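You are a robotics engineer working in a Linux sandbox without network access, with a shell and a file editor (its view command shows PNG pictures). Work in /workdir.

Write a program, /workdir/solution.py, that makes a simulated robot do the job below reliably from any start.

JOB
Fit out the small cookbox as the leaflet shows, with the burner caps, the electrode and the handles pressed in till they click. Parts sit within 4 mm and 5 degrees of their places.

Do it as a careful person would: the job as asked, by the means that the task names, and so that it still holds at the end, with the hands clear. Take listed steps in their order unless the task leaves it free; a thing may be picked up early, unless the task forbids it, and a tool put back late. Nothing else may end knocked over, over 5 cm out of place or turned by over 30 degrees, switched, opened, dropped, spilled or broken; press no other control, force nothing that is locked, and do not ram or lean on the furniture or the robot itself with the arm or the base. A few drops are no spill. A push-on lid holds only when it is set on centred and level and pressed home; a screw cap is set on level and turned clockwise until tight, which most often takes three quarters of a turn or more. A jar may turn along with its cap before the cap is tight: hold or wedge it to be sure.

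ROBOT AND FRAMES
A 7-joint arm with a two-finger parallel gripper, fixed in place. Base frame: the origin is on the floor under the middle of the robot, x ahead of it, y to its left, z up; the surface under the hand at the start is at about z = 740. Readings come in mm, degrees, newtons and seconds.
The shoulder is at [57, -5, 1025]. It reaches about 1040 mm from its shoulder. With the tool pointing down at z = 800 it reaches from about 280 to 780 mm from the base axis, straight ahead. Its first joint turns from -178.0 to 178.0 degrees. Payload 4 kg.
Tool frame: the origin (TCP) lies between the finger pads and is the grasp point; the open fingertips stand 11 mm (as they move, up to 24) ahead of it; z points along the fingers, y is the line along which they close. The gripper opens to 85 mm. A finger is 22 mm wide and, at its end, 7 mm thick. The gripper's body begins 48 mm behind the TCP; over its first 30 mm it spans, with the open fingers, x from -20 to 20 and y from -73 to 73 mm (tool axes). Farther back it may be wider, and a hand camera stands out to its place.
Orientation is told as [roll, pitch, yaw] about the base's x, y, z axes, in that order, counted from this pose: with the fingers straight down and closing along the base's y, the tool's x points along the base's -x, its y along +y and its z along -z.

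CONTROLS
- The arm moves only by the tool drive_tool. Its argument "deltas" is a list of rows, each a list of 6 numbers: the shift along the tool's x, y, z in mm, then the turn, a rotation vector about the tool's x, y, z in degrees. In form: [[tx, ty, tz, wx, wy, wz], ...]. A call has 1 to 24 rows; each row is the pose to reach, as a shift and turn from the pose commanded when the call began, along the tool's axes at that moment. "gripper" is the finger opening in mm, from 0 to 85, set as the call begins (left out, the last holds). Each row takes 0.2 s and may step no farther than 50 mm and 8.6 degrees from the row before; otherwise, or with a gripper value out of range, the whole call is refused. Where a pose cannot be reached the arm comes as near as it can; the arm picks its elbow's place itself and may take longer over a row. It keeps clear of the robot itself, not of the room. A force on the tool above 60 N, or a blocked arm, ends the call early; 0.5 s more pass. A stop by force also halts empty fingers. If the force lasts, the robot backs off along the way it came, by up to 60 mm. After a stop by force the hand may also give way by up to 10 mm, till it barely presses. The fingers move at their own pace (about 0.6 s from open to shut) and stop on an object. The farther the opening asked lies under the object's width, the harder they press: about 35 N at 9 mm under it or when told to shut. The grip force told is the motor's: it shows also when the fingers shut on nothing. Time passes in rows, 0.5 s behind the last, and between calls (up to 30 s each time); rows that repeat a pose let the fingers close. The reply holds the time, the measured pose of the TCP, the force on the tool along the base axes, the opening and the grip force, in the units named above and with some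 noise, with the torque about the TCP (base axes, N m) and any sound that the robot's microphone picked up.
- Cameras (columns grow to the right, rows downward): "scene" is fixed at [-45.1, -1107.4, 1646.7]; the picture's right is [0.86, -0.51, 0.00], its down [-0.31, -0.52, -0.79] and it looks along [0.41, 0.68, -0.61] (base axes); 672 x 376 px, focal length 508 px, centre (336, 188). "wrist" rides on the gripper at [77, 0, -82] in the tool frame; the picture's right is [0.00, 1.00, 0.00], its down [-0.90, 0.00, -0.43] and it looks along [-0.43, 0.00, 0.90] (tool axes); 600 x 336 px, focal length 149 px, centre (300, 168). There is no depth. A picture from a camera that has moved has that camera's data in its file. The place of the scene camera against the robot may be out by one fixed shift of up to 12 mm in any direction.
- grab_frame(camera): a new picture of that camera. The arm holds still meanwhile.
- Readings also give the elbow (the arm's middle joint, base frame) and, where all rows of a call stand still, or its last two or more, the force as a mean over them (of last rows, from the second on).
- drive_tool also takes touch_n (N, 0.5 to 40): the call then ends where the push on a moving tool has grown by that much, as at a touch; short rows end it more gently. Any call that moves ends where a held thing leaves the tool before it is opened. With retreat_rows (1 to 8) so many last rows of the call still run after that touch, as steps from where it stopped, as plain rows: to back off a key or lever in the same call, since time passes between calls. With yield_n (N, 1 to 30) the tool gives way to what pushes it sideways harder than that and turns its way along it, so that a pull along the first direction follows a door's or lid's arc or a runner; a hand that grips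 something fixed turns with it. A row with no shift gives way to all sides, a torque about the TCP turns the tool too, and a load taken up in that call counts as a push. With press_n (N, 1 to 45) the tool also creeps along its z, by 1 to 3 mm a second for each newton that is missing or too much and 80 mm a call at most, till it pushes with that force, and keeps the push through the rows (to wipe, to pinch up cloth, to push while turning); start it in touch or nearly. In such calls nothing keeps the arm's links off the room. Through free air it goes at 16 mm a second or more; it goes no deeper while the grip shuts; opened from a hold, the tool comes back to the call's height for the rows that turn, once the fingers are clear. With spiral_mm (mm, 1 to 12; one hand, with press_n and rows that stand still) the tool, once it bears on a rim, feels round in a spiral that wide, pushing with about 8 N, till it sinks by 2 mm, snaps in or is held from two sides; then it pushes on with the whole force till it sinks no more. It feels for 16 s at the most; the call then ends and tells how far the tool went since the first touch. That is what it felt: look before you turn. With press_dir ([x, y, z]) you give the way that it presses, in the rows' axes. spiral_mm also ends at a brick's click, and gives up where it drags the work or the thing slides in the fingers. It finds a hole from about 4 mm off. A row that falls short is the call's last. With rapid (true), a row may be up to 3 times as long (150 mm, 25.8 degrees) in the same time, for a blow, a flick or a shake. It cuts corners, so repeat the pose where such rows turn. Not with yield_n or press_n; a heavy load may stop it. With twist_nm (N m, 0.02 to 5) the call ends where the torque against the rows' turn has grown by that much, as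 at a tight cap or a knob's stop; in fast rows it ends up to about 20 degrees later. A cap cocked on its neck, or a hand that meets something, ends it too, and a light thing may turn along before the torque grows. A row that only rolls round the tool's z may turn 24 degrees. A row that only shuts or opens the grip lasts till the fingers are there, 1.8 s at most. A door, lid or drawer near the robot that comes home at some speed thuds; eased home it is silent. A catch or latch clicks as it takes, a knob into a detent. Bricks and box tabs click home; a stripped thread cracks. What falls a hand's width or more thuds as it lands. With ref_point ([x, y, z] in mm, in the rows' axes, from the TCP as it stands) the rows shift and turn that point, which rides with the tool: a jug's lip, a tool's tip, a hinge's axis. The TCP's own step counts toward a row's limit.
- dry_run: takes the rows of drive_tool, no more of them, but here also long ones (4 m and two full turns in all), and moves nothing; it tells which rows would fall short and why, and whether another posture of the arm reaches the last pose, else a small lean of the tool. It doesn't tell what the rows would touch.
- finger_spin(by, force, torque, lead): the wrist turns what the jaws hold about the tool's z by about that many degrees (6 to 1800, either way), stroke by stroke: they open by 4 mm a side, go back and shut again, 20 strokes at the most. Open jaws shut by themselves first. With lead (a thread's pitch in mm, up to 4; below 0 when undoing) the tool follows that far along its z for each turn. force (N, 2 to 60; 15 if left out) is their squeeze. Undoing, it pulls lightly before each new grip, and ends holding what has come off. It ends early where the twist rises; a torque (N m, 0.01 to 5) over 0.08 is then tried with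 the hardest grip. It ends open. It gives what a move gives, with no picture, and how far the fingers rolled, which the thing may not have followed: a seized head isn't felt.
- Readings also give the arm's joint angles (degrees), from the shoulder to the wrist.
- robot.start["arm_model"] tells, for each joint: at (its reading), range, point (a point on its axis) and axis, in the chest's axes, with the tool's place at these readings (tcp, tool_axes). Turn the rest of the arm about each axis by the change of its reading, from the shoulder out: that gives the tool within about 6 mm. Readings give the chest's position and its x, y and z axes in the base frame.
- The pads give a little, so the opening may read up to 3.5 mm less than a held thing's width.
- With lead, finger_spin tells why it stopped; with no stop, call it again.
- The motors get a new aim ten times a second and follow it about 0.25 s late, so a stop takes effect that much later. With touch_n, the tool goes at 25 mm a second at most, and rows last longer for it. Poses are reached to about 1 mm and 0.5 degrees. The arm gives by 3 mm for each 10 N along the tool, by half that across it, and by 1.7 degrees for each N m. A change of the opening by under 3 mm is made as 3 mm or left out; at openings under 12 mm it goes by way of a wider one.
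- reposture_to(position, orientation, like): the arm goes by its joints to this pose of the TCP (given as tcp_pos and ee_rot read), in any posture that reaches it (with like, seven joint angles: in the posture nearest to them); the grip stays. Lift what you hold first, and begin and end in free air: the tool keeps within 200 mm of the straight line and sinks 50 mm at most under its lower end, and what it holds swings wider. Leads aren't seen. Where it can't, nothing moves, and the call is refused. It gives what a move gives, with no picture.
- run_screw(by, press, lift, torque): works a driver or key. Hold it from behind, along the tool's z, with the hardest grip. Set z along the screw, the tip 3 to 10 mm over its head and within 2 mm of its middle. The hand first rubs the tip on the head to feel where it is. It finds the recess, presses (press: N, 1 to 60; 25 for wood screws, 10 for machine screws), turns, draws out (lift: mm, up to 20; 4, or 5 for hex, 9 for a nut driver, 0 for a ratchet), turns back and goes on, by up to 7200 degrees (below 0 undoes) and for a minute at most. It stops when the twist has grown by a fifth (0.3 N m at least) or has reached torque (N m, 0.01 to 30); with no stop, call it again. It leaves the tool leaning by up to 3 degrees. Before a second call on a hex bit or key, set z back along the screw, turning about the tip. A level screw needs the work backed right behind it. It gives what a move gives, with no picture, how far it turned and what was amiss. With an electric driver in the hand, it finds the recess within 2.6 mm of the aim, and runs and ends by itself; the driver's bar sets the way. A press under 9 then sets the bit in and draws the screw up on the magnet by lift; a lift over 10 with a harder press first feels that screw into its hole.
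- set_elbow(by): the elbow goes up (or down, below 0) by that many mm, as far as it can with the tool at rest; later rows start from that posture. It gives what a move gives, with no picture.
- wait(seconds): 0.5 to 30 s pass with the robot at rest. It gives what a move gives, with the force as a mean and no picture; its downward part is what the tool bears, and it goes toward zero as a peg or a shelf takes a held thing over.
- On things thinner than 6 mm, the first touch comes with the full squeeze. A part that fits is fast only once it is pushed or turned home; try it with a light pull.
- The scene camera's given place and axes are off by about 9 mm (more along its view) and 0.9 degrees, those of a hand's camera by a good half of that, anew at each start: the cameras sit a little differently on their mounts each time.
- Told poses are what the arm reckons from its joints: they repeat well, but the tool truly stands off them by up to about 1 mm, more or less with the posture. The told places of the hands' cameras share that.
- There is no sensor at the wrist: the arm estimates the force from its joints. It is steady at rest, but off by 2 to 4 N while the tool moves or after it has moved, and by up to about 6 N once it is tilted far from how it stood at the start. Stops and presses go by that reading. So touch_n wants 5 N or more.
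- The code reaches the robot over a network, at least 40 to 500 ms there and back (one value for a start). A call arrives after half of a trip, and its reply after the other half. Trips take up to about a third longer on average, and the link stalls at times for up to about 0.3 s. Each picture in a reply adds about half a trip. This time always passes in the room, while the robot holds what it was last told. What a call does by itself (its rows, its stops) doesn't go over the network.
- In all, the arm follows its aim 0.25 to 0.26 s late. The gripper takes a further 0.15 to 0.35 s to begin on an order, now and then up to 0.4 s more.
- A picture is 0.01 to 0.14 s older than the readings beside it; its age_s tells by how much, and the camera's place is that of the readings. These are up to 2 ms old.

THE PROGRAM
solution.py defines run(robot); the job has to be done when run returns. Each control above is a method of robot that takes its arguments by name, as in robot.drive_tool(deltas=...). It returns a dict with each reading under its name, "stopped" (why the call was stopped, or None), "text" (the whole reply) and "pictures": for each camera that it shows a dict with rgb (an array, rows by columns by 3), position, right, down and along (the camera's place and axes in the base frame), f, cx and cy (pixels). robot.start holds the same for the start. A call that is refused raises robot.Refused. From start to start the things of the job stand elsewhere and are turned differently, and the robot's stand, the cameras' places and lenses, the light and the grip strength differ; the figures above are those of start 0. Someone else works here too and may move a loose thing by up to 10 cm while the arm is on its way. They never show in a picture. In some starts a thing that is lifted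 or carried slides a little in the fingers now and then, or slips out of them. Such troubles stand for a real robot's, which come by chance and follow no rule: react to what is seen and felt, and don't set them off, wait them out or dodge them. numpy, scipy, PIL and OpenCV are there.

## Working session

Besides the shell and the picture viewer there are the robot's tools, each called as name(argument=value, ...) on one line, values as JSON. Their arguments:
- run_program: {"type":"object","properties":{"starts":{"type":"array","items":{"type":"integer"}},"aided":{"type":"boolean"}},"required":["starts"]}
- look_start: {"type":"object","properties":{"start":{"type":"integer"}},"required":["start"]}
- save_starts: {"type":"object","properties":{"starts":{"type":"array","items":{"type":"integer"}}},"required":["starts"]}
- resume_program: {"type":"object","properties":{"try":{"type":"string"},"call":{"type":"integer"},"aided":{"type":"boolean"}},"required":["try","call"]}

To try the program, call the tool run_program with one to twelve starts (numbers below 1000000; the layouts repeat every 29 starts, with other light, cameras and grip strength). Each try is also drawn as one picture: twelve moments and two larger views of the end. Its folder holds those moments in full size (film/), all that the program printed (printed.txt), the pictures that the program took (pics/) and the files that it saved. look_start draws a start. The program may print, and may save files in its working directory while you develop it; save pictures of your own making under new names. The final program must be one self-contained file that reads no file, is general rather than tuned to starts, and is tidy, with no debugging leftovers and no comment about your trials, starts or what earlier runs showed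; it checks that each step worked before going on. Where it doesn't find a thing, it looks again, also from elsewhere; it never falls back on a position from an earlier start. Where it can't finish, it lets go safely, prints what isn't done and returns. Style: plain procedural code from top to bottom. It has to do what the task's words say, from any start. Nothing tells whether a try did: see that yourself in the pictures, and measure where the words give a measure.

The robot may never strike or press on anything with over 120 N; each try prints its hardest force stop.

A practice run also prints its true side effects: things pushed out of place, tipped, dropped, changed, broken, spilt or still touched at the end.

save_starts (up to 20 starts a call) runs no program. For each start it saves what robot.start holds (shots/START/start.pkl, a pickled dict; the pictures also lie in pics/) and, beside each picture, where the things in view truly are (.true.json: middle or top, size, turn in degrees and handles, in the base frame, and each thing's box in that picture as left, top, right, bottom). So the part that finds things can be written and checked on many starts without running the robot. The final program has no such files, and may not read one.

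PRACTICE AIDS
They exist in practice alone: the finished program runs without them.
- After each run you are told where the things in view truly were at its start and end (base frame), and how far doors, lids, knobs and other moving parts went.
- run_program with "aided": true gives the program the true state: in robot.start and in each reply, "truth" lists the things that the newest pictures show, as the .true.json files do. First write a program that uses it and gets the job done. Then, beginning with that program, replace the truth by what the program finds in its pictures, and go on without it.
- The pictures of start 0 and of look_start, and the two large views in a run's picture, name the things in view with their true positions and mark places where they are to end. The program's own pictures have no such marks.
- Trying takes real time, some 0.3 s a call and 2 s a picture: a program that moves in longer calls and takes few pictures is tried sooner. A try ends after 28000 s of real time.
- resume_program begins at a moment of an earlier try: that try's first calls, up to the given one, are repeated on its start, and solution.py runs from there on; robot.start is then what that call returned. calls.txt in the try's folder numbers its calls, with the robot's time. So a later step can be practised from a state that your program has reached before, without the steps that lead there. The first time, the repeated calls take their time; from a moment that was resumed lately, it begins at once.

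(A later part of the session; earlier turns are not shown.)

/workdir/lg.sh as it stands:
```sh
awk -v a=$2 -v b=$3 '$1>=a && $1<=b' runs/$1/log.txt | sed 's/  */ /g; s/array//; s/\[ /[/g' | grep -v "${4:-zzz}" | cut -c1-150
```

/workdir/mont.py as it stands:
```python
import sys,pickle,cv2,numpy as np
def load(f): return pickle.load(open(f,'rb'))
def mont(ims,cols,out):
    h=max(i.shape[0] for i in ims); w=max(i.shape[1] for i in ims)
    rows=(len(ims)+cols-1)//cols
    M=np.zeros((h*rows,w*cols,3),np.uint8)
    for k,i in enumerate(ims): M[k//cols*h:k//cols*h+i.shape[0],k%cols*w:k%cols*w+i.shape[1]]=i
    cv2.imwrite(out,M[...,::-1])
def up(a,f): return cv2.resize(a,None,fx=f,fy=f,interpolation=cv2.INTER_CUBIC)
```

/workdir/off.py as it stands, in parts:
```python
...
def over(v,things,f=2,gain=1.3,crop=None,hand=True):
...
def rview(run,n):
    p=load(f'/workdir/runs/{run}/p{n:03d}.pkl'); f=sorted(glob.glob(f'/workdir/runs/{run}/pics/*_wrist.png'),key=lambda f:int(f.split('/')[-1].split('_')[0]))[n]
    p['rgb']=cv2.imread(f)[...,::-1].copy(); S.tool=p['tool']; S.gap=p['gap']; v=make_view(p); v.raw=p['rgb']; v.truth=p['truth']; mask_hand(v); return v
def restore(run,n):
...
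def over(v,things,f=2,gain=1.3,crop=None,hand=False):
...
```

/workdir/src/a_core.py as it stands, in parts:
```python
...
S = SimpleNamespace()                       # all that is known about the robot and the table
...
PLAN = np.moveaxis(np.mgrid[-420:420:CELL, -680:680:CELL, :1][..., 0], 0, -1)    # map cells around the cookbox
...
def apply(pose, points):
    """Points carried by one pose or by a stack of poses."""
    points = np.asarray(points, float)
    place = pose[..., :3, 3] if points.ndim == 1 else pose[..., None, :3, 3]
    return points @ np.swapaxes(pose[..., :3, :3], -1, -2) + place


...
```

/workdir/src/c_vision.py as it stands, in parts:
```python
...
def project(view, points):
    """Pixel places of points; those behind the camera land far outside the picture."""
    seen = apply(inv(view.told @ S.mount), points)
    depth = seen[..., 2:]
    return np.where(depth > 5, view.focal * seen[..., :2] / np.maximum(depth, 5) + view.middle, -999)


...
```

```bash
cd /workdir && bash lg.sh 017_start54 0 100 | head -20; bash lg.sh 017_start45 100 600 | head -90
```

```text
 17 c9 p4 spot_box box [143.6 91.6 0. ] yaw0 tilt0 s0.22 TRUE[-4.6 -0.6] y-0.3 t0 [6s]
 49 c21 p10 find_box (True, 'box [139.1 90.8 -0.2] yaw-0 tilt0 s0.37 TRUE[-0.1 0.2] y0.0 t0', ([0.9, -3.8, 11.1, -0.4, -0.3, 0.3])) [9s]
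 62 c29 p14 check_box True [-0. -0.1 0. ] s0.38 TRUE[-0.1 0.3] y0.0 t0 
 76 c40 p19 ! out of reach, approached as far as the arm can: row 12 (row 12: joint 1 at its end (1 is at the shoulder); short by 33.0 mm and 3.0 degr
 80 c41 p19 ! out of reach, approached as far as the arm can: row 1 (row 1: joint 1 at its end (1 is at the shoulder); short by 33.0 mm and 4.0 degree
 82 c42 p19 ! out of reach, approached as far as the arm can: row 1 (row 1: joint 1 at its end (1 is at the shoulder); short by 33.0 mm and 4.0 degree
 82 c42 p19 travel ('FAILED', '[-0.4 216.9 157.9] yaw29 tilt174', '[1.1 183.9 159. ] yaw25 tilt174') 
 82 c43 p19 ! out of reach, approached as far as the arm can: row 1 (row 1: joint 1 at its end (1 is at the shoulder); short by 35.0 mm and 4.0 degree
 84 c44 p19 ! out of reach, approached as far as the arm can: row 1 (row 1: joint 1 at its end (1 is at the shoulder); short by 35.0 mm and 4.0 degree
 85 c45 p19 ! out of reach, approached as far as the arm can: row 1 (row 1: joint 1 at its end (1 is at the shoulder); short by 35.0 mm and 4.0 degree
 86 c45 p19 travel ('FAILED', '[19.6 368.4 128. ] yaw38 tilt156', '[4.5 190.4 158.4] yaw25 tilt173') 
 86 c46 p19 ! out of reach, approached as far as the arm can: row 1 (row 1: joint 1 at its end (1 is at the shoulder); short by 33.0 mm and 3.0 degree
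 87 c47 p19 ! out of reach, approached as far as the arm can: row 1 (row 1: joint 1 at its end (1 is at the shoulder); short by 33.0 mm and 3.0 degree
 88 c48 p19 ! out of reach, approached as far as the arm can: row 1 (row 1: joint 1 at its end (1 is at the shoulder); short by 33.0 mm and 3.0 degree
 89 c48 p19 travel ('FAILED', '[-205.8 427.7 160.2] yaw56 tilt176', '[0.9 193.8 158.4] yaw25 tilt173') 
 89 c49 p19 ! out of reach, approached as far as the arm can: row 1 (row 1: joint 1 at its end (1 is at the shoulder); short by 26.0 mm and 3.0 degree
 90 c50 p19 ! out of reach, approached as far as the arm can: row 1 (row 1: joint 1 at its end (1 is at the shoulder); short by 25.0 mm and 3.0 degree
 91 c51 p19 ! out of reach, approached as far as the arm can: row 1 (row 1: joint 1 at its end (1 is at the shoulder); short by 25.0 mm and 3.0 degree
 92 c51 p19 travel ('FAILED', '[-233.7 299.8 164.1] yaw50 tilt180', '[-28.2 203.9 160.5] yaw28 tilt173') 
 94 c53 p20 survey 6 
 116 c54 p27 study burner [-188. 327.9 19.1] yaw-90 tilt4 s1.28 TRUE[-0.6 0.1 -0.2] y0.1 t1 ripple 0 0.242 views 3 
 116 c54 p27 >> seat burner cost 1.4 lean 6,10 grip [-10. 2.9 16.7] to [-1.8 -72.1 37.8] yaw-0 tilt0
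 127 c57 p28 reach_for (([0.1, -0.5, -0. ]), 's0.48', 'TRUE[-0.6 0.1 -0.2] y0.1 t1') 
 131 c60 p29 look_in_hand [0.2 0. 0.1 -0. 0.5 0.1] s0.38 TRUE[-0.6 0.7 -0.4] y-0.1 t2 
 132 c61 p29 pick (True, 17.6) 
 138 c64 p30 look_in_hand [-0.3 -0.4 1.1 -0. 4.3 0.6] s0.54 TRUE[-0.5 -0.5 1.1] y1.0 t6 
 138 c64 p30 check_box True [-0.6 0. 0. ] s0.35 TRUE[-22.9 -0.2] y-0.1 t0 
 146 c68 p30 feel (True, 'left 7.4', ([-2.4, -72.8, 45.3])) 
 149 c72 p31 look_in_hand [0.3 -0.2 1.1 0.1 11.3 2. ] s0.36 TRUE[-2.6 0.6 6.5] y4.0 t18 
 149 c72 p31 check_box True [-0.9 0.2 -0.1] s0.31 TRUE[-22. -0.4] y0.0 t0 
 157 c75 p31 feel (True, 'left -2.7', ([-4.9, -71.7, 35.1])) 
 169 c85 p35 check_box True [-1. -0.2 0.2] s0.31 TRUE[-21. -0.2] y-0.1 t0 
 169 c85 p35 note_if_seated False [-7.3 -67.3 39.4] yaw2 tilt43 
 169 c85 p35 confirm False burner s1.28 TRUE[0.1 0.1 2.5] y2.6 t11 
 169 c85 p35 seat False 
 187 c92 p38 study burner [-7. -67.6 42.3] yaw6 tilt10 s1.57 TRUE[-0.2 0.4 -0.4] y-0.6 t11 ripple 0 0.206 views 3 
 187 c92 p38 note_if_seated False [-7. -67.6 42.3] yaw6 tilt10 
 187 c92 p38 >> seat burner cost 0.5 lean 16,10 grip [-10. 2.9 16.7] to [-4.2 -72. 37.9] yaw0 tilt0
 197 c95 p39 reach_for (([-0.1, -0.1, -0. ]), 's0.63', 'TRUE[-0.2 0.4 -0.4] y-0.6 t11') 
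 202 c98 p40 look_in_hand [-0.4 -0. 0.1 -0. 0.2 0. ] s0.68 TRUE[0. -0.3 -0.2] y0.4 t11 
 203 c99 p40 pick (True, 17.6) 
 206 c102 p41 look_in_hand [0.4 -0.2 0.2 -0. 2.4 0.3] s0.55 TRUE[-0.8 0. 0.2] y0.0 t4 
 206 c102 p41 check_box True [1.9 0.1 -0.1] s0.31 TRUE[-22.9 -0.3] y-0.1 t0 
 213 c106 p41 feel (True, 'left 5.8', ([-2.9, -71.8, 43.6])) 
 217 c110 p42 look_in_hand [0.1 -0.1 0.8 0. 11. 1.9] s0.34 TRUE[-1.4 1. 6.5] y3.0 t17 
 217 c110 p42 check_box True [-0.6 -0. 0. ] s0.35 TRUE[-22.3 -0.2] y-0.1 t0 
 224 c113 p42 feel (True, 'left -1.0', ([-3.8, -72.2, 36.8])) 
 235 c123 p46 check_box True [-1. -0.1 0. ] s0.33 TRUE[-21.2 -0.1] y-0.1 t0 
 235 c123 p46 note_if_seated False [-8. -68.4 47.2] yaw6 tilt6 
 235 c123 p46 confirm False burner s1.50 TRUE[-0.2 0.2 -5.3] y-0.2 t11 
 235 c123 p46 seat False 
 247 c129 p49 study burner [-6.5 -68.1 40.2] yaw6 tilt11 s1.40 TRUE[-1.7 -0.1 1.7] y0.1 t11 ripple 1 0.193 views 3 
 247 c129 p49 note_if_seated False [-6.5 -68.1 40.2] yaw6 tilt11 
 247 c129 p49 >> seat burner cost 2.6 lean 11,0 grip [-40. 0. 16.9] to [-4.1 72. 38. ] yaw-0 tilt0
 255 c132 p50 reach_for (([-0.1, 0.2, 0. ]), 's0.53', 'TRUE[-1.7 -0.1 1.7] y0.1 t11') 
 259 c135 p51 look_in_hand [0.3 0. -0.4 -0. 0.1 0. ] s0.35 TRUE[-0.4 -0.3 1.4] y-0.1 t11 
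 261 c136 p51 pick (True, 17.6) 
 264 c139 p52 look_in_hand [0.5 -0.1 -2.3 0. 0.8 -0. ] s0.48 TRUE[-0.8 -0.3 1.6] y-0.1 t5 
 264 c139 p52 check_box True [1.3 -0.1 -0.1] s0.33 TRUE[-22.5 -0. ] y-0.0 t0 
 271 c142 p52 feel (True, 'left -1.5', ([-2.4, 72.1, 36.6])) 
 282 c152 p56 check_box True [-1.3 0.2 0.1] s0.33 TRUE[-21.2 -0.2] y-0.1 t0 
 282 c152 p56 note_if_seated True [-5.4 71.5 36.5] yaw-0 tilt1 
 282 c152 p56 confirm True burner s1.01 TRUE[-1.9 -0.2 7.9] y2.9 t18 
 282 c152 p56 seat True 
 291 c158 p59 study burner [-242.2 327.7 18.2] yaw-90 tilt4 s1.23 TRUE[-0.4 0.5 0.6] y0.3 t1 ripple 1 0.205 views 3 
 291 c158 p59 >> seat burner cost 2.3 lean 4,0 grip [5. 0. 16.9] to [-4. -72. 38.] yaw0 tilt0
 299 c161 p60 reach_for (([-0.3, 0.1, 0. ]), 's0.57', 'TRUE[-0.4 0.5 0.6] y0.3 t1') 
 303 c164 p61 look_in_hand [0.4 0.1 -0.1 0. -0.1 -0. ] s0.50 TRUE[0. 0.7 0.7] y0.3 t1 
 305 c165 p61 pick (True, 18.0) 
 310 c168 p62 look_in_hand [-0.5 -0. -1. -0. 3.1 -0.1] s0.56 TRUE[-0.3 -0.2 -1.4] y-0.2 t8 
 310 c168 p62 check_box True [-0. -0.1 -0. ] s0.31 TRUE[-21.2 -0.2] y-0.1 t0 
 317 c172 p62 feel (True, 'left 8.7', ([-2.9, -71.9, 46.5])) 
 321 c176 p63 look_in_hand [-0.3 0.2 0.9 0. 13.2 0.1] s0.51 TRUE[-0.1 0.4 -0.1] y-1.9 t17 
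 321 c176 p63 check_box True [-0.4 -0.1 -0. ] s0.26 TRUE[-20.8 -0. ] y-0.1 t0 
 325 c179 p63 ! out of reach, approached as far as the arm can: row 1 (row 1: joint 4 at its end (1 is at the shoulder); short by 6.0 mm and 0.0 degre
 326 c180 p63 ! out of reach, approached as far as the arm can: row 1 (row 1: joint 4 at its end (1 is at the shoulder); short by 6.0 mm and 0.0 degre
 327 c180 p63 feel (True, 'left 36.2', ([-9.2, -71.2, 74. ])) 
 332 c184 p64 look_in_hand [0. -0. 0.5 0. 0. 0. ] s0.55 TRUE[0.5 -0. 0.1] y-0.1 t9 
 332 c184 p64 check_box True [1.7 0.2 0.1] s0.37 TRUE[-22.5 -0.2] y-0.2 t0 
 335 c187 p64 ! out of reach, approached as far as the arm can: row 1 (row 1: joint 4 at its end (1 is at the shoulder); short by 11.0 mm and 0.0 degr
 337 c188 p64 ! out of reach, approached as far as the arm can: row 1 (row 1: joint 4 at its end (1 is at the shoulder); short by 12.0 mm and 0.0 degr
 337 c188 p64 feel (True, 'left 37.6', ([-11. , -70.4, 75.4])) 
 343 c192 p65 look_in_hand [0.1 0. 0. 0. -0.1 0. ] s0.57 TRUE[-0.4 -0.4 0.4] y0.4 t9 
 343 c192 p65 check_box True [0.4 -0. -0. ] s0.36 TRUE[-22.9 -0.2] y-0.2 t0 
 346 c195 p65 ! out of reach, approached as far as the arm can: row 1 (row 1: joint 4 at its end (1 is at the shoulder); short by 9.0 mm and 0.0 degre
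 347 c196 p65 ! out of reach, approached as far as the arm can: row 1 (row 1: joint 4 at its end (1 is at the shoulder); short by 9.0 mm and 0.0 degre
 348 c196 p65 feel (True, 'left 37.7', ([-10.5, -69. , 75.5])) 
 354 c200 p66 look_in_hand [-0.3 -0. 0.2 -0. 0.2 -0. ] s0.56 TRUE[0.1 0.1 0.8] y-0.5 t9 
 354 c200 p66 check_box True [-0.2 -0.1 0. ] s0.37 TRUE[-22.7 -0.1] y-0.2 t0 
 356 c203 p66 ! out of reach, approached as far as the arm can: row 1 (row 1: joint 4 at its end (1 is at the shoulder); short by 11.0 mm and 0.0 degr
 357 c204 p66 ! out of reach, approached as far as the arm can: row 1 (row 1: joint 4 at its end (1 is at the shoulder); short by 10.0 mm and 0.0 degr
 358 c204 p66 feel (True, 'left 37.1', ([-12.2, -71.4, 74.8])) 
 361 c205 p66 seat False 
 367 c208 p67 look_in_hand [0.7 -0.1 0.6 -0. -0.6 -0.1] s0.56 TRUE[0.2 0.3 1.6] y-0.3 t9 
 375 c212 p67 feel (True, 'left 35.4', ([-165.7, -10.5, 47.1])) 
 378 c214 p67 lay True 
 378 c214 p67 put_aside False 
 388 c222 p71 check_box True [-1.5 0.1 -0.1] s0.33 TRUE[-21.2 -0.2] y-0.2 t0 
 396 c228 p74 update_things +burner [-179.3 -11.7 10.3] yaw107 tilt1 s1.55 TRUE[-0.8 -0.2 -0.5] y-0.9 t20; -burner 
 396 c228 p74 study burner [-179.4 -11.5 10. ] yaw107 tilt13 s1.65 TRUE[-0.7 -0.5 -0.2] y-1.1 t20 ripple 0 0.175 views 3 
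 396 c228 p74 >> seat burner cost 2.5 lean 7,20 grip [-10. 5.8 15.9] to [-4. -72. 37.9] yaw0 tilt0
 405 c231 p75 reach_for (([-0.2, 0. , -0. ]), 's0.56', 'TRUE[-0.7 -0.5 -0.2] y-1.1 t20') 
 408 c233 p75 feel (True, 'left 13.3', '') 
 410 c235 p75 pick (False, 29.6) 
 421 c241 p78 study burner [-179.8 -11.5 10. ] yaw107 tilt16 s1.56 TRUE[-0.3 -0.5 -0.1] y-1.3 t20 ripple -1 0.242 views 3 
 421 c241 p78 >> seat burner cost 3.8 lean 5,20 grip [25. 5.8 15.9] to [-4. -72. 37.9] yaw0 tilt0
 430 c245 p79 reach_for (([0. , 0.2, 0. ]), 's0.60', 'TRUE[-0.3 -0.5 -0.1] y-1.3 t20') 
 434 c248 p80 look_in_hand [0.7 -0. 0.1 0. -0.2 0. ] s0.53 TRUE[0.3 -0.8 -0.4] y-1.1 t20 
 436 c249 p80 pick (True, 18.0) 
 442 c252 p81 look_in_hand [-0. 0.1 -0.2 0. 0.3 0.1] s0.45 TRUE[-0. -1.2 -3.8] y3.7 t13 
```

```bash
cd /workdir && bash lg.sh 017_start45 0 100 | cut -c1-200; grep -h "find_box\|spot_box" runs/01[567]*/log.txt | sed 's/  */ /g' | awk '{$1="";$2="";$3="";print}' | cut -c1-150 | paste - - | sed 's/spot_box box \[[^]]*\]//; s/find_box (True, .box \[[^]]*\]//; s/yaw-*[0-9]* tilt0//g' ; awk 'NR<=36{print $1,$2,$3,$4,$5,$6,$7,$8,$9,$10,$11,$12,$13,$14,$15,$16}' runs/017_start54/moves.txt | head -24
```

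```text
 12 c8 p4 spot_box box [213.8 -56. 0. ] yaw0 tilt0 s0.27 [6s]
 44 c20 p10 find_box (True, 'box [212.1 -58.8 0.1] yaw0 tilt0 s0.26 TRUE[-23.1 -0.2] y-0.1 t0', ([0.5, 3.7, 5.7, -0.3, 0.1, 0.1])) [9s]
 55 c28 p14 check_box True [0.4 -0.1 -0. ] s0.31 TRUE[-23.5 -0.1] y-0.1 t0 
 80 c48 p24 survey 10 
 80 c48 p24 update_things +grate [-0.6 -292.5 5. ] yaw154 tilt0 s2.33 TRUE[0.1 0.3 -0.2] y-0.5 t0; +grate [-213.6 -340. 5. ] yaw88 tilt0 s1.89 TRUE[0.
     s0.31 TRUE[-2.1 0.4] y-0.8 t0 [7s]	     s0.42 TRUE[-0.2 0.5] y-0.2 t0', array([-2.3, -0.5, -4.3, 0.1, -0. , 0.2])) [10s]
     s0.20 [7s]	     s0.36 TRUE[-0.8 -0.3] y-0.0 t0', array([ 1.9, -1.2, -7.7, -0.5, -0.1, 0. ])) [10s]
     s0.19 [7s]	     s0.40 TRUE[-0.9 -0.8] y-0.2 t0', array([-1.2, -2.8, -6.5, -0.5, 0.3, -0.2])) [10s]
     s0.24 [7s]	     s0.45 TRUE[0.1 0.4] y-0.1 t0', array([ 0.5, -0.8, 5.8, 0.4, -0.1, -0.2])) [10s]
     s0.23 [7s]	     s0.27 TRUE[-0. -0.2] y0.0 t0', array([ 1.5, 0.6, -2.1, 0.1, 0.3, 0.2])) [10s]
     s0.13 [7s]	     s0.27 TRUE[-3.6 -0.2] y0.1 t0', array([ 5.1, -0.2, 12. , 0. , 0.1, -0.4])) [10s]
     s0.26 TRUE[ 7.3 -4.4] y-0.9 t0 [7s]	     s0.43 TRUE[-0.9 0.2] y0.2 t0', array([ 0.1, -6.7, 2.1, 0.6, -0.4, 0.7])) [10s]
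     s0.19 [7s]	     s0.38 TRUE[0.3 1.2] y0.0 t0', array([-0.2, 3.2, -8.1, -0.1, -0.1, -0. ])) [10s]
     s0.27 TRUE[-5.9 -2.2] y-0.3 t0 [7s]	     s0.43 TRUE[-0.2 -0.2] y0.1 t0', array([ 3.3, -1.1, 14.7, -0. , -0.2, 0.3])) [9s]
     s0.32 [7s]	     s0.44 TRUE[-0.3 -0.2] y0.0 t0', array([ 0.9, 1.4, -2.4, -0.3, 0.1, -0.1])) [10s]
     s0.40 [5s]	     s0.53 TRUE[-0.2 -0.2] y-0.1 t0', array([ 0.5, 2.8, -3.7, 0.4, -0.1, 0. ])) [8s]
     s0.22 [6s]	     s0.35 TRUE[-2.7 -0.7] y-0.0 t0', array([ 1.4, 5.8, 8.4, -0.3, 0.4, 0.2])) [8s]
     s0.29 [5s]	     s0.46 TRUE[-0.4 0.4] y-0.0 t0', array([ 5.1, 4.9, 4.9, 0. , 0.3, -0.2])) [8s]
     s0.20 [6s]	     s0.42 TRUE[ 0.2 -0.3] y0.0 t0', array([ 2.8, 1.4, -4.2, -0.2, 0.2, -0.4])) [9s]
     s0.29 [6s]	     s0.45 TRUE[-0.3 -1.1] y-0.0 t0', array([-2.4, -0.9, -0.7, -0.1, 0.3, 0.9])) [9s]
     s0.27 [6s]	     s0.26 TRUE[-23.1 -0.2] y-0.1 t0', array([ 0.5, 3.7, 5.7, -0.3, 0.1, 0.1])) [9s]
     s0.13 [6s]	   find_box (False, 'box [ -83.8 -522.7 0.7]  s0.13 TRUE[-0.2 43.7] y-0.1 t0', array([ 0.7, -1.4, -0.4, 0.4, 0.4, 0.4])) [8s]
     s0.29 [4s]	     s0.38 TRUE[-0.1 0.6] y-0.1 t0', array([ 0.7, -1. , -0.7, 0.5, 0.4, 0.5])) [7s]
     s0.37 [6s]	     s0.50 TRUE[-0.4 1. ] y-0.2 t0', array([-5.6, -4.2, -3.1, 0.3, 0.1, -0.1])) [9s]
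     s0.27 [6s]	     s0.49 TRUE[0. 0.] y0.1 t0', array([ 5.1, -1.9, -4.7, -0.1, 0.4, -0.4])) [9s]
     s0.29 [6s]	     s0.49 TRUE[0.3 0.2] y0.0 t0', array([-2.4, -7. , 3.8, 0.3, 0.1, -0.3])) [8s]
     s0.20 [6s]	     s0.41 TRUE[ 0.8 -1.3] y-0.2 t0', array([ 4.2, -2.2, 2.5, 0. , 0.2, 0.3])) [9s]
     s0.19 [6s]	     s0.27 TRUE[ 0.4 -1.8] y-0.2 t0', array([-3.1, -3.6, 1.8, -0. , -0.3, -0.5])) [9s]
     s0.30 [7s]	     s0.51 TRUE[-0.3 -0.2] y-0.0 t0', array([-1.1, 2.4, 11.1, 0.4, 0.2, 0.1])) [9s]
     s0.22 [6s]	     s0.46 TRUE[-0. 0.6] y-0.0 t0', array([-0. , 4.8, -0.5, -0.4, -0.1, -0.3])) [9s]
     s0.22 TRUE[-4.6 -0.6] y-0.3 t0 [6s]	     s0.37 TRUE[-0.1 0.2] y0.0 t0', array([ 0.9, -3.8, 11.1, -0.4, -0.3, 0.3])) [9s]
     s0.22 [6s]	     s0.53 TRUE[ 0.5 -0.3] y-0.1 t0', array([ 3.9, -1. , 6. , -0. , 0. , -0.2])) [9s]
1 5.8 24 [386.5, -225.0, 1044.3] [11.7, 5.1, -158.5] [77.1, -10.9, 101.4, 105.6, 17.2, 61.1, 39.7]
2 8.6 10 [359.5, -298.7, 1051.5] [0.0, 18.0, 135.1] [73.0, -5.8, 115.9, 105.8, 6.9, 53.8, -4.3]
4 11.2 6 [468.1, -108.8, 1051.7] [0.2, 17.7, 165.2] [95.8, -8.4, 105.3, 105.8, 11.7, 54.6, -9.2]
6 14.1 6 [467.6, 109.5, 1051.7] [0.0, 18.1, -164.9] [122.8, -9.5, 101.1, 106.2, 13.3, 54.4, -11.1]
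8 16.9 6 [358.7, 298.3, 1051.5] [0.0, 18.0, -135.1] [152.1, -10.9, 98.9, 106.1, 15.6, 54.9, -13.5]
10 26.1 9 [587.0, 85.7, 979.4] [-0.4, 0.0, -170.6] [160.6, -41.0, 129.2, 74.0, 30.9, 78.8, -20.4]
12 29.6 11 [621.3, 15.4, 914.0] [-5.3, 14.2, -101.4] [142.8, -59.7, 109.7, 70.9, 40.2, 79.5, 55.1]
14 33.3 12 [665.1, 76.0, 918.4] [0.0, 0.1, -20.9] [159.9, -64.2, 103.9, 60.2, 61.0, 91.8, 121.9]
16 39.2 23 [527.3, 76.0, 897.9] [0.1, 25.0, -171.0] [152.2, -25.1, 135.7, 121.8, 53.9, 22.0, -48.5]
18 45.2 23 [657.5, 119.1, 919.3] [0.0, 0.0, 39.2] [174.3, -50.3, 145.2, 59.8, 26.7, 77.0, -165.5]
20 48.9 12 [597.6, 162.4, 913.6] [5.3, 14.0, 120.0] [175.2, -56.6, 116.3, 70.9, 59.9, 91.0, -116.0]
22 54.6 10 [521.7, 5.4, 906.5] [0.1, 21.9, -179.7] [126.1, -51.8, 90.8, 120.4, 77.7, 61.7, -69.0]
24 56.9 5 [588.3, 5.4, 940.3] [-0.2, -7.8, 180.0] [148.2, -61.0, 100.2, 69.6, 54.7, 97.6, -36.0]
26 59.2 5 [588.7, 174.9, 939.9] [0.2, -8.1, 179.8] [168.7, -61.9, 103.5, 61.8, 53.3, 97.9, -48.5]
28 61.7 5 [522.0, 176.1, 906.3] [-0.1, 22.0, 179.9] [156.9, -46.9, 102.1, 113.1, 75.6, 62.7, -87.3]
30 64.6 5 [378.3, 78.0, 904.3] [-0.1, 0.3, -166.2] [135.8, -50.1, 85.5, 121.9, 53.2, 73.1, -60.0]
32 67.1 6 [389.1, -121.1, 903.9] [0.0, -0.1, 159.6] [104.6, -53.1, 86.4, 117.8, 55.1, 76.4, -59.7]
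34 69.8 6 [409.7, -314.4, 904.5] [-0.1, -0.2, 138.2] [94.5, -59.4, 94.5, 95.5, 59.5, 83.5, -48.7]
36 73.2 7 [639.0, -311.8, 893.7] [0.2, 9.6, 151.6] [123.0, -67.2, 101.8, 64.2, 69.9, 82.0, -33.6]
38 75.7 5 [628.5, -145.9, 904.6] [0.0, -0.1, 165.7] [134.7, -65.7, 99.4, 68.2, 64.0, 91.0, -35.4]
40 80.4 12 [620.5, 274.7, 898.8] [-0.2, 5.6, -154.7] [175.5, -70.7, 92.0, 67.1, 74.7, 91.0, -37.6]
41 81.5 1 [620.4, 274.7, 898.9] [-0.3, 5.6, -154.7] [175.4, -70.7, 92.0, 67.1, 74.7, 91.0, -37.6]
42 82.5 1 [620.3, 274.7, 898.8] [-0.3, 5.6, -154.7] [175.4, -71.5, 90.6, 67.1, 75.9, 91.9, -37.9]
43 83.6 5 [622.2, 276.9, 898.8] [-0.6, 6.1, -154.7] [175.5, -71.5, 90.5, 67.1, 76.0, 91.5, -37.9]
```

```bash
cd /workdir && cat > t.py <<'E'
from off import *
run='017_start45'; restore(run,11)
mont([over(rview(run,n),[S.box],1.1,1.4) for n in range(5,11)],3,'v/a.png')
E
python t.py
```

```text
(no output)
```

View /workdir/v/a.png

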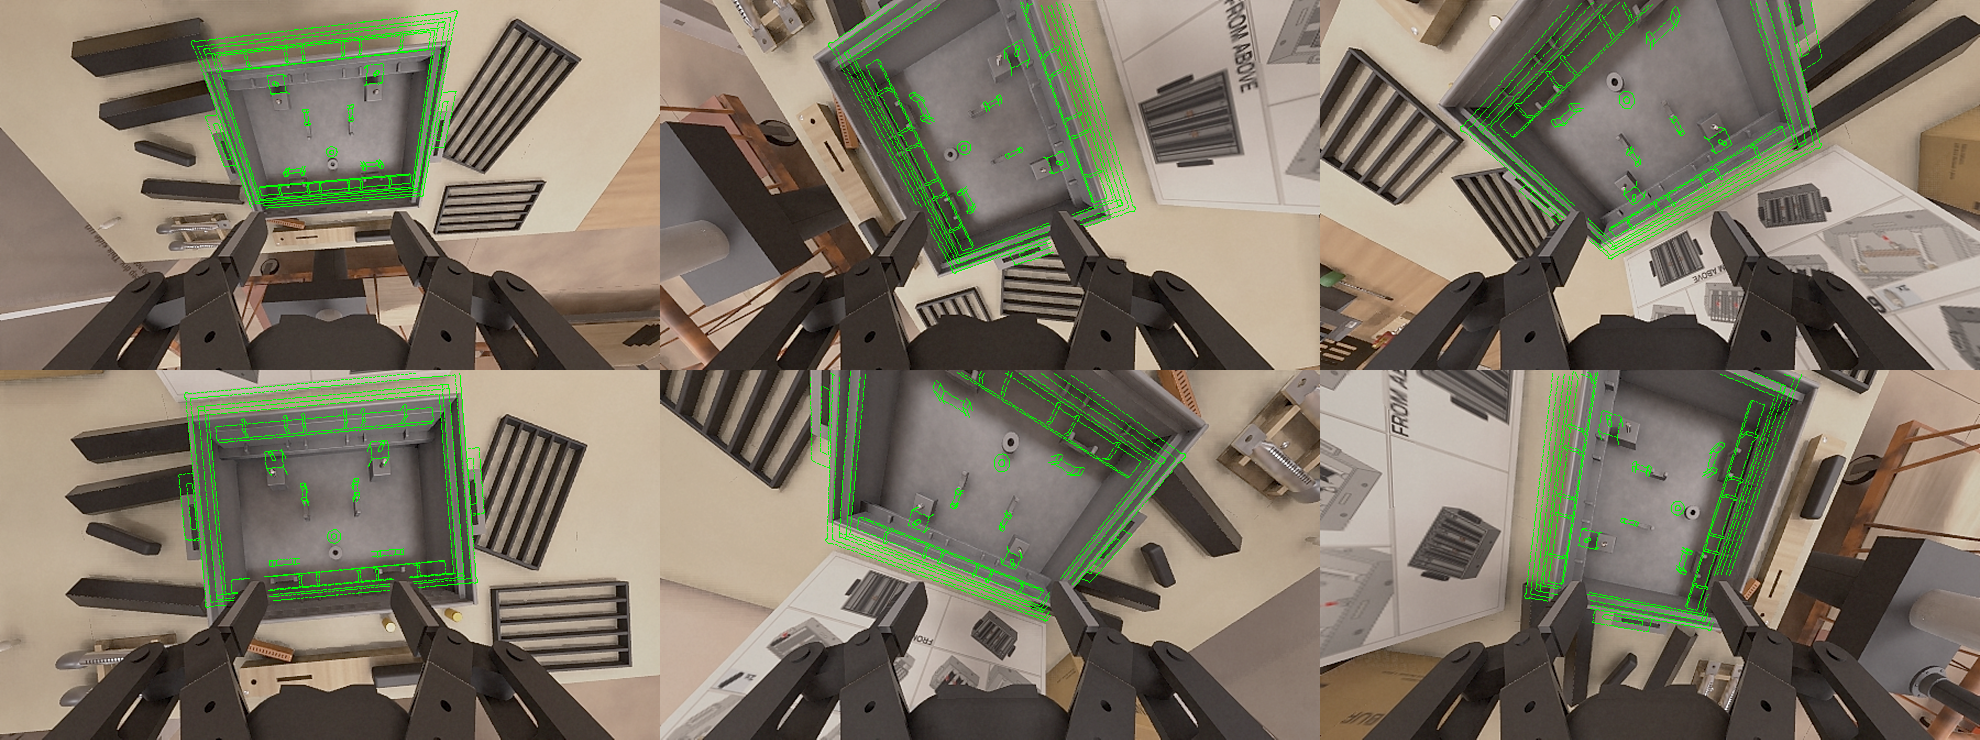

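```bash
cd /workdir && cat > js.py <<'E'
import glob,re,sys,numpy as np
np.set_printoptions(suppress=True,precision=0,linewidth=200)
for f in sorted(glob.glob('runs/%s*/moves.txt'%sys.argv[1])):
    J=np.array([eval(re.findall(r'\[[^\]]*\]',l)[2]) for l in open(f)])
    print(f.split('/')[1][:11],J[0,:3].astype(int),'min',J.min(0).astype(int),'max',J.max(0).astype(int))
E
python js.py '01[567]'; python - <<'E'
import pickle,glob
for f in sorted(glob.glob('/workdir/shots/*/start.pkl'))[:1]:
    d=pickle.load(open(f,'rb')); m=d['arm_model']; print({k:v for k,v in m.items() if k!='joints'} if isinstance(m,dict) else ''); print(str(m)[:1500])
print([ [round(x) for x in pickle.load(open(f,'rb'))['joint angles'][:3]] for f in sorted(glob.glob('/workdir/shots/*/start.pkl'))])
E
```

```text
015_start0 [  4   6 -45] min [ -66    3  -49   24  -22    9 -139] max [ 74  75  28 138  46  95 130]
015_start1 [ 25   4 -21] min [ -23    3  -64   30  -25   11 -149] max [121  73  29 140  48 104 127]
015_start2 [57  3 13] min [ -74    3  -46   25  -64    7 -118] max [106  86  69 141  25 112 156]
015_start3 [59  3 16] min [ -57    3  -30   21  -63    6 -138] max [ 88  75  67 130  54  99 154]
015_start4 [56  3 12] min [ -21    3   -5   33  -82   10 -116] max [ 99  74  86 140   8 113 154]
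015_start5 [  3   7 -45] min [ -44    3  -45   20  -49   12 -145] max [ 64  74  47 119  51 100 146]
015_start6 [36  4 -8] min [ -53    3  -17   17  -44   10 -125] max [ 73  79  59 139  20 107 144]
015_start7 [-13   3  34] min [ -29    3  -20   20  -58   18 -136] max [ 75  74  55 136  17 110 145]
015_start8 [43  3 -1] min [ -60    3   -7   21  -64   16 -125] max [ 81  78  64 142   5 109 149]
015_start9 [  9   6 -38] min [ -39    3  -47   45  -53   13 -138] max [ 61  63  41 131  48  97 130]
016_start10 [-38   3   7] min [ -79    3  -60   32  -45    6 -148] max [ 72  85  44 139  50 111 128]
016_start11 [-28   3  18] min [ -55    3  -26   21  -89   20 -140] max [ 85  92  90 137  23 116 175]
016_start13 [-61   4 -17] min [-145    4  -62   27  -43    7 -137] max [  9  84  37 135  68 114 139]
016_start14 [56  3 12] min [ -91    3  -80   30  -52    9 -135] max [ 90  76  72 141  77 115 152]
017_start44 [  2   7 -47] min [ -44    3  -71   24  -11   13 -153] max [ 89  74  11 138  54 107 118]
017_start45 [  5   6 -43] min [ -43    3  -52    1  -38    7 -143] max [ 49  81  37 132  59 114 140]
017_start46 [-64   4 -21] min [ -97    1  -63   22  -78   10 -140] max [ 41  73  88 137  33  94 159]
017_start47 [-62   4 -18] min [ -89    4  -62   30  -31    9 -141] max [ 19  73  26 136  41 100 130]
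017_start48 [ 25   4 -21] min [ -23    3  -57   24  -60    8 -142] max [124  74  63 141  65 106 126]
017_start49 [-18   3  28] min [ -59    3  -49   16  -37    7 -129] max [ 88  80  50 126  57 116 139]
017_start50 [37  4 -7] min [ -32    3  -15   38  -85   16 -134] max [ 75  77  76 131  13 106 161]
017_start51 [ 22   4 -24] min [ -40    3  -36   34  -42   10 -158] max [ 80  74  48 139  29 111 135]
017_start52 [  4   6 -44] min [ -70    3  -56   28  -37   11 -140] max [ 64  79  28 137  61 115 139]
017_start53 [51  3  7] min [ -14    3  -25   20  -39    6 -132] max [ 98  77  49 135  34 103 142]
017_start54 [ 77 -10 101] min [  73  -72   83   59    6   22 -165] max [175  -5 145 121  77  97 121]
017_start55 [53  3  9] min [ -29    3   -2   20  -83   18 -133] max [ 81  84  78 131   1 109 174]
{'at': [-30.25, 24.75, -64.82, 88.88, 22.65, 80.82, 143.83], 'range': [[-175.0, 175.0], [-126.0, 126.0], [-175.0, 175.0], [2.0, 145.0], [-175.0, 175.0], [-117.0, 117.0], [-175.0, 175.0]], 'point': [[60.0, 0.0, -128.4], [57.3, -4.6, 0.0], [130.2, -54.5, 191.1], [203.1, -93.9, 384.5], [365.9, 32.6, 353.5], [450.2, 94.4, 336.5], [450.1, 94.3, 169.1]], 'axis': [[0.0, 0.0, 1.0], [0.5038, 0.8638, 0.0], [-0.3616, 0.2109, -0.9082], [-0.4956, 0.7816, 0.3789], [-0.7966, -0.5829, 0.1603], [-0.5907, 0.8069, -0.0013], [-0.0001, 0.0015, 1.0]], 'slides': [False, False, False, False, False, False, False], 'tcp': [450.2, 94.1, 27.0], 'tool_axes': [[-1.0, -0.0006, -0.0001], [-0.0006, 1.0, -0.0015], [0.0001, -0.0015, -1.0]]}
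{'at': [-30.25, 24.75, -64.82, 88.88, 22.65, 80.82, 143.83], 'range': [[-175.0, 175.0], [-126.0, 126.0], [-175.0, 175.0], [2.0, 145.0], [-175.0, 175.0], [-117.0, 117.0], [-175.0, 175.0]], 'point': [[60.0, 0.0, -128.4], [57.3, -4.6, 0.0], [130.2, -54.5, 191.1], [203.1, -93.9, 384.5], [365.9, 32.6, 353.5], [450.2, 94.4, 336.5], [450.1, 94.3, 169.1]], 'axis': [[0.0, 0.0, 1.0], [0.5038, 0.8638, 0.0], [-0.3616, 0.2109, -0.9082], [-0.4956, 0.7816, 0.3789], [-0.7966, -0.5829, 0.1603], [-0.5907, 0.8069, -0.0013], [-0.0001, 0.0015, 1.0]], 'slides': [False, False, False, False, False, False, False], 'tcp': [450.2, 94.1, 27.0], 'tool_axes': [[-1.0, -0.0006, -0.0001], [-0.0006, 1.0, -0.0015], [0.0001, -0.0015, -1.0]]}
[[-30, 25, -65], [6, 16, -32], [-24, 26, 24], [-2, 12, 17], [22, 23, -17], [-64, 18, 2], [48, 16, 0], [-35, 30, -63], [-2, 13, 20], [-32, 30, -63], [-23, 26, 25], [-22, 35, -55], [57, 17, -2], [12, 26, 44], [35, 27, -6], [-13, 27, 33], [29, 14, -9], [46, 20, -3], [64, 14, -1], [-46, 15, 1], [-48, 29, -76], [-16, 27, 29], [50, 21, 1], [51, 16, 0], [-26, 25, -69], [23, 14, -18], [11, 15, 43], [31, 15, -12], [-25, 24, -54]]
```

```bash
cd /workdir && bash lg.sh 017_start46 845 880; grep -h "update_things" runs/017_start{46,47,48,50,51,55}/log.txt | tr ';' '\n' | grep "handle" | sed 's/  */ /g' | cut -c1-130 | head -50; bash lg.sh 017_start48 920 1000
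```

```text
 848 c464 p165 check_box True [-0.3 -0.5 -0. ] s0.55 TRUE[-0.2 0.6] y-0.1 t0 
 848 c464 p165 confirm True handle s1.00 TRUE[0.2 0.9 -0.1] y-0.1 t0 
 848 c464 p165 seat True 
 854 c470 p168 study handle [-223.1 78.3 17. ] yaw90 tilt0 s0.85 TRUE[-0. -0.4 6.2] y-0.3 t0 views 3 
 854 c470 p168 hunt handle [-223.8 78.3 22.3] yaw-90 tilt3 s1.90 TRUE[0.7 -0.4 0.9] y-0.1 t0 
 854 c470 p168 study handle [-223.7 78.3 22.4] yaw-90 tilt3 s1.70 TRUE[0.6 -0.4 0.8] y-0.1 t0 views 3 
 854 c470 p168 >> seat handle cost 1.7 lean 3,0 grip [0. 0. 31.] to [-0.2 155. 83.3] yaw-0 tilt0
 864 c473 p169 reach_for (([0.3, -0.2, -0. ]), 's0.92', 'TRUE[0.6 -0.4 0.8] y-0.1 t0') 
 868 c476 p170 look_in_hand [-0.5 -0.1 0. -0. -0. -0. ] s0.63 TRUE[0.6 -0.9 0.8] y-0.1 t0 
 870 c477 p170 pick (True, 20.4) 
 875 c480 p171 look_in_hand [0. 0.1 0.1 0. -0.4 0. ] s0.67 TRUE[0.3 0.6 0.9] y0.2 t2 
 875 c480 p171 check_box True [0.4 -0.2 0. ] s0.54 TRUE[-0.6 0.5] y-0.1 t0 
 +handle [-138.9 213.8 16.6] yaw172 tilt0 s1.65 TRUE[-0.4 -0.3 0.5] y-0.4 t0
 +handle [-223.1 77.8 21.9] yaw90 tilt0 s1.39 TRUE[0. 0.1 1.2] y-0.2 t0
 +handle rack [-222.8 0.4 0. ] yaw90 tilt0 s1.18 
 +handle [-222.8 77.8 22.1] yaw90 tilt0 s1.70 TRUE[-0.7 0.4 0.4] y-0.2 t0
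 +handle [-223.5 -81.3 22.2] yaw90 tilt0 s1.61 TRUE[-0.4 1.1 0.3] y-0.1 t0
 +handle rack [-223.1 0.6 0. ] yaw90 tilt0 s2.04 
 715 c450 p158 update_things +handle [-223. 78.7 22.6] yaw90 tilt0 s1.75 TRUE[-0.5 -0.5 -0. ] y-0.2 t0
 -handle 
 +handle [-223.1 77.6 22.5] yaw90 tilt0 s1.74 TRUE[-0.4 -0.1 0.4] y0.0 t0
 +handle [-274.2 -42.3 9.2] yaw-84 tilt90 s1.10 TRUE[-0. -0.3 0.7] y-3.0 t90
 +handle rack [-223.1 0.3 0. ] yaw90 tilt0 s1.88 
 664 c390 p141 update_things -handle 
 686 c403 p145 update_things +handle [-273.9 -42.6 10.4] yaw-84 tilt90 s1.13 TRUE[-0.4 -0. -0.5] y-2.8 t90
 +handle [-225.9 77. 23.9] yaw94 tilt0 s0.98 TRUE[ 2.4 0.6 -1. ] y-4.3 t0
 -handle [4s]
 965 c573 p206 update_things -handle 
1014 c601 p220 update_things +handle [ 9.3 136.5 19.1] yaw1 tilt0 s0.77 TRUE[ -9.8 -291.3 63.8] y-0.8 t0
 -handle 
1078 c635 p237 update_things +handle [ 43.9 142.7 1.3] yaw180 tilt90 s0.62 TRUE[ -44.5 -297.5 81.6] y0.2 t0
 -handle [4s]
1091 c641 p240 update_things +handle [ 47.3 145.6 7.2] yaw-180 tilt90 s0.46 TRUE[ -47.8 -300.5 75.7] y0.0 t0
 -handle 
 +handle [-222.8 77.5 22.9] yaw90 tilt0 s1.34 TRUE[ 0.8 -0. 1. ] y-0.4 t0
 +handle [-222.8 -81.2 23.5] yaw90 tilt0 s1.18 TRUE[ 0.3 -0.3 0.4] y-0.0 t0
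 +handle rack [-212.6 0.8 0. ] yaw-90 tilt0 s0.91 
 262 c145 p57 update_things +handle rack [-223. 0.6 0. ] yaw-90 tilt0 s1.38 
 -handle rack
 796 c499 p183 update_things +handle rack [-223. -0.1 0. ] yaw90 tilt0 s0.99 
 -handle rack 
 +handle [-223.1 77.9 22.3] yaw90 tilt0 s1.38 TRUE[ 0.7 -1.1 1.2] y-0.2 t0
 +handle [-223.5 -81.9 21.1] yaw90 tilt0 s1.28 TRUE[ 0.7 -0.3 2.4] y-0.1 t0
 +handle rack [-222.8 0.4 0. ] yaw90 tilt0 s1.17 
 321 c144 p57 update_things +handle [-222.8 77.1 23.1] yaw90 tilt0 s1.45 TRUE[ 0.4 -0.3 0.4] y-0.4 t0
 +handle [-223.2 -81.2 22.5] yaw90 tilt0 s1.17 TRUE[ 0.3 -1. 1.1] y0.1 t0
 -handle
 -handle
1044 c493 p173 update_things +handle [-222.7 77.4 24. ] yaw90 tilt0 s1.26 TRUE[ 0.3 -0.6 -0.5] y-0.2 t0
 +handle [-223.9 -83.1 21.2] yaw90 tilt0 s0.89 TRUE[1. 1. 2.3] y0.0 t0
 +handle rack [-223.5 0.2 0. ] yaw90 tilt0 s0.85 
 -handle
 -handle
 -handle rack [5s]
1064 c499 p176 update_things +handle [-222.6 -81.5 23.9] yaw90 tilt0 s1.29 TRUE[-0.3 -0.6 -0.4] y-0.2 t0
 +handle rack [-223.5 0.6 0. ] yaw-90 tilt0 s0.89 
 -handle
 -handle rack 
1092 c509 p180 update_things +handle [-222.7 -82. 23.5] yaw90 tilt0 s1.43 TRUE[-0.1 -0.1 0. ] y-0.2 t0
 -handle 
1156 c544 p190 update_things +handle [-223.3 77.5 22.7] yaw90 tilt0 s1.45 TRUE[ 0.9 -0.7 0.9] y-0.1 t0
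 +handle rack [-223.3 -0. 0. ] yaw90 tilt0 s0.92 
 926 c553 p199 check_box True [-0. -0.5 -0. ] s0.66 TRUE[0.3 0.1] y0.0 t0 
 926 c553 p199 confirm True handle s1.00 TRUE[-0.3 0.4 -0.3] y0.0 t0 
 926 c553 p199 seat True 
 940 c559 p202 study handle [-273.9 -42.5 10.1] yaw-84 tilt90 s1.08 TRUE[-0.4 -0.2 -0.2] y-2.7 t90 views 3 
 940 c559 p202 >> slide handle cost 19.4 lean 10,10 grip [0. 34.3 10.3] to [-281.7 -86.8 10.1] yaw-84 tilt90
 944 c562 p203 reach_for (([-0.1, -0. , 0. ]), 's0.75', 'TRUE[-0.4 -0.2 -0.2] y-2.7 t90') 
 947 c563 p203 feel (True, 'left -0.6', '') 
 952 c567 p203 ! heard: thud, thud F [-1.4, 0.2, 0.0] gap 40.0 ([264.0, 127.3, 801.0], [0.1, -10.0, -129.3], [24.8, 27.3, -13.5, 133.7, 16.9, 30.5, -2
 953 c567 p203 slide True 
 965 c573 p206 update_things -handle 
 965 c573 p206 hunt handle [-177.9 37.6 5.3] yaw105 tilt94 s0.01 TRUE[177.4 -192.4 77.6] y-15.1 t0 [4s]
 965 c573 p206 next_move NONE handle 
 980 c581 p210 check_box True [0.2 0.2 0. ] s0.64 TRUE[0.1 0.1] y0.0 t0 
 980 c581 p210 hunt handle [-244.1 -23.6 43.2] yaw129 tilt55 s0.98 TRUE[243.6 -131.3 39.7] y-38.8 t0 [11s]
 980 c581 p210 study handle [-246.9 -22. 27. ] yaw129 tilt55 s0.04 TRUE[246.3 -132.8 55.9] y-38.8 t0 views 4 
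```

```bash
cd /workdir && cat > t.py <<'E'
from off import *
run='017_start48'; restore(run,203)
x=PLAN[...,0][S.top>0]; y=PLAN[...,1][S.top>0]; print(x.min(),y.min(),y.max())
I=[]
for n in (200,201,202,203,204,205):
    v=rview(run,n); a=over(v,[t for t in S.things if 'handle' in t.kind],1.1,1.4)
    for p in (project(v,apply(S.frame,[(x.min(),k,0) for k in range(-300,300,10)]))*1.1).astype(int): cv2.circle(a,tuple(map(int,p)),1,(255,0,0))
    I.append(a)
mont(I,3,'v/a.png')
for f in sorted(glob.glob('runs/01[567]*/table.npz')):
    z=np.load(f); x=PLAN[...,0][z['top']>0]; y=PLAN[...,1][z['top']>0]; print(f[5:16],x.min(),y.min(),y.max(),end=' | ')
E
python t.py
```

```text
-282 -596 596
015_start0/ -282 -594 596 | 015_start1/ -284 -594 596 | 015_start2/ -284 -596 596 | 015_start3/ -282 -596 596 | 015_start4/ -282 -596 596 | 015_start5/ -286 -596 596 | 015_start6/ -282 -596 596 | 015_start7/ -284 -594 596 | 015_start8/ -282 -594 596 | 015_start9/ -282 -596 596 | 016_start10 -282 -596 596 | 016_start11 -286 -596 596 | 016_start13 -282 -594 596 | 016_start14 -282 -596 596 | 017_start44 -282 -596 596 | 017_start45 -306 -594 596 | 017_start46 -282 -596 596 | 017_start47 -282 -596 596 | 017_start48 -282 -596 596 | 017_start49 -282 -594 596 | 017_start50 -282 -594 596 | 017_start51 -282 -594 596 | 017_start52 -282 -596 596 | 017_start53 -282 -594 596 | Traceback (most recent call last):
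  File "/workdir/t.py", line 11, in <module>
    z=np.load(f); x=PLAN[...,0][z['top']>0]; y=PLAN[...,1][z['top']>0]; print(f[5:16],x.min(),y.min(),y.max(),end=' | ')
                                                                                      ~~~~~^^
    return umr_minimum(a, axis, None, out, keepdims, initial, where)
ValueError: zero-size array to reduction operation minimum which has no identity
```

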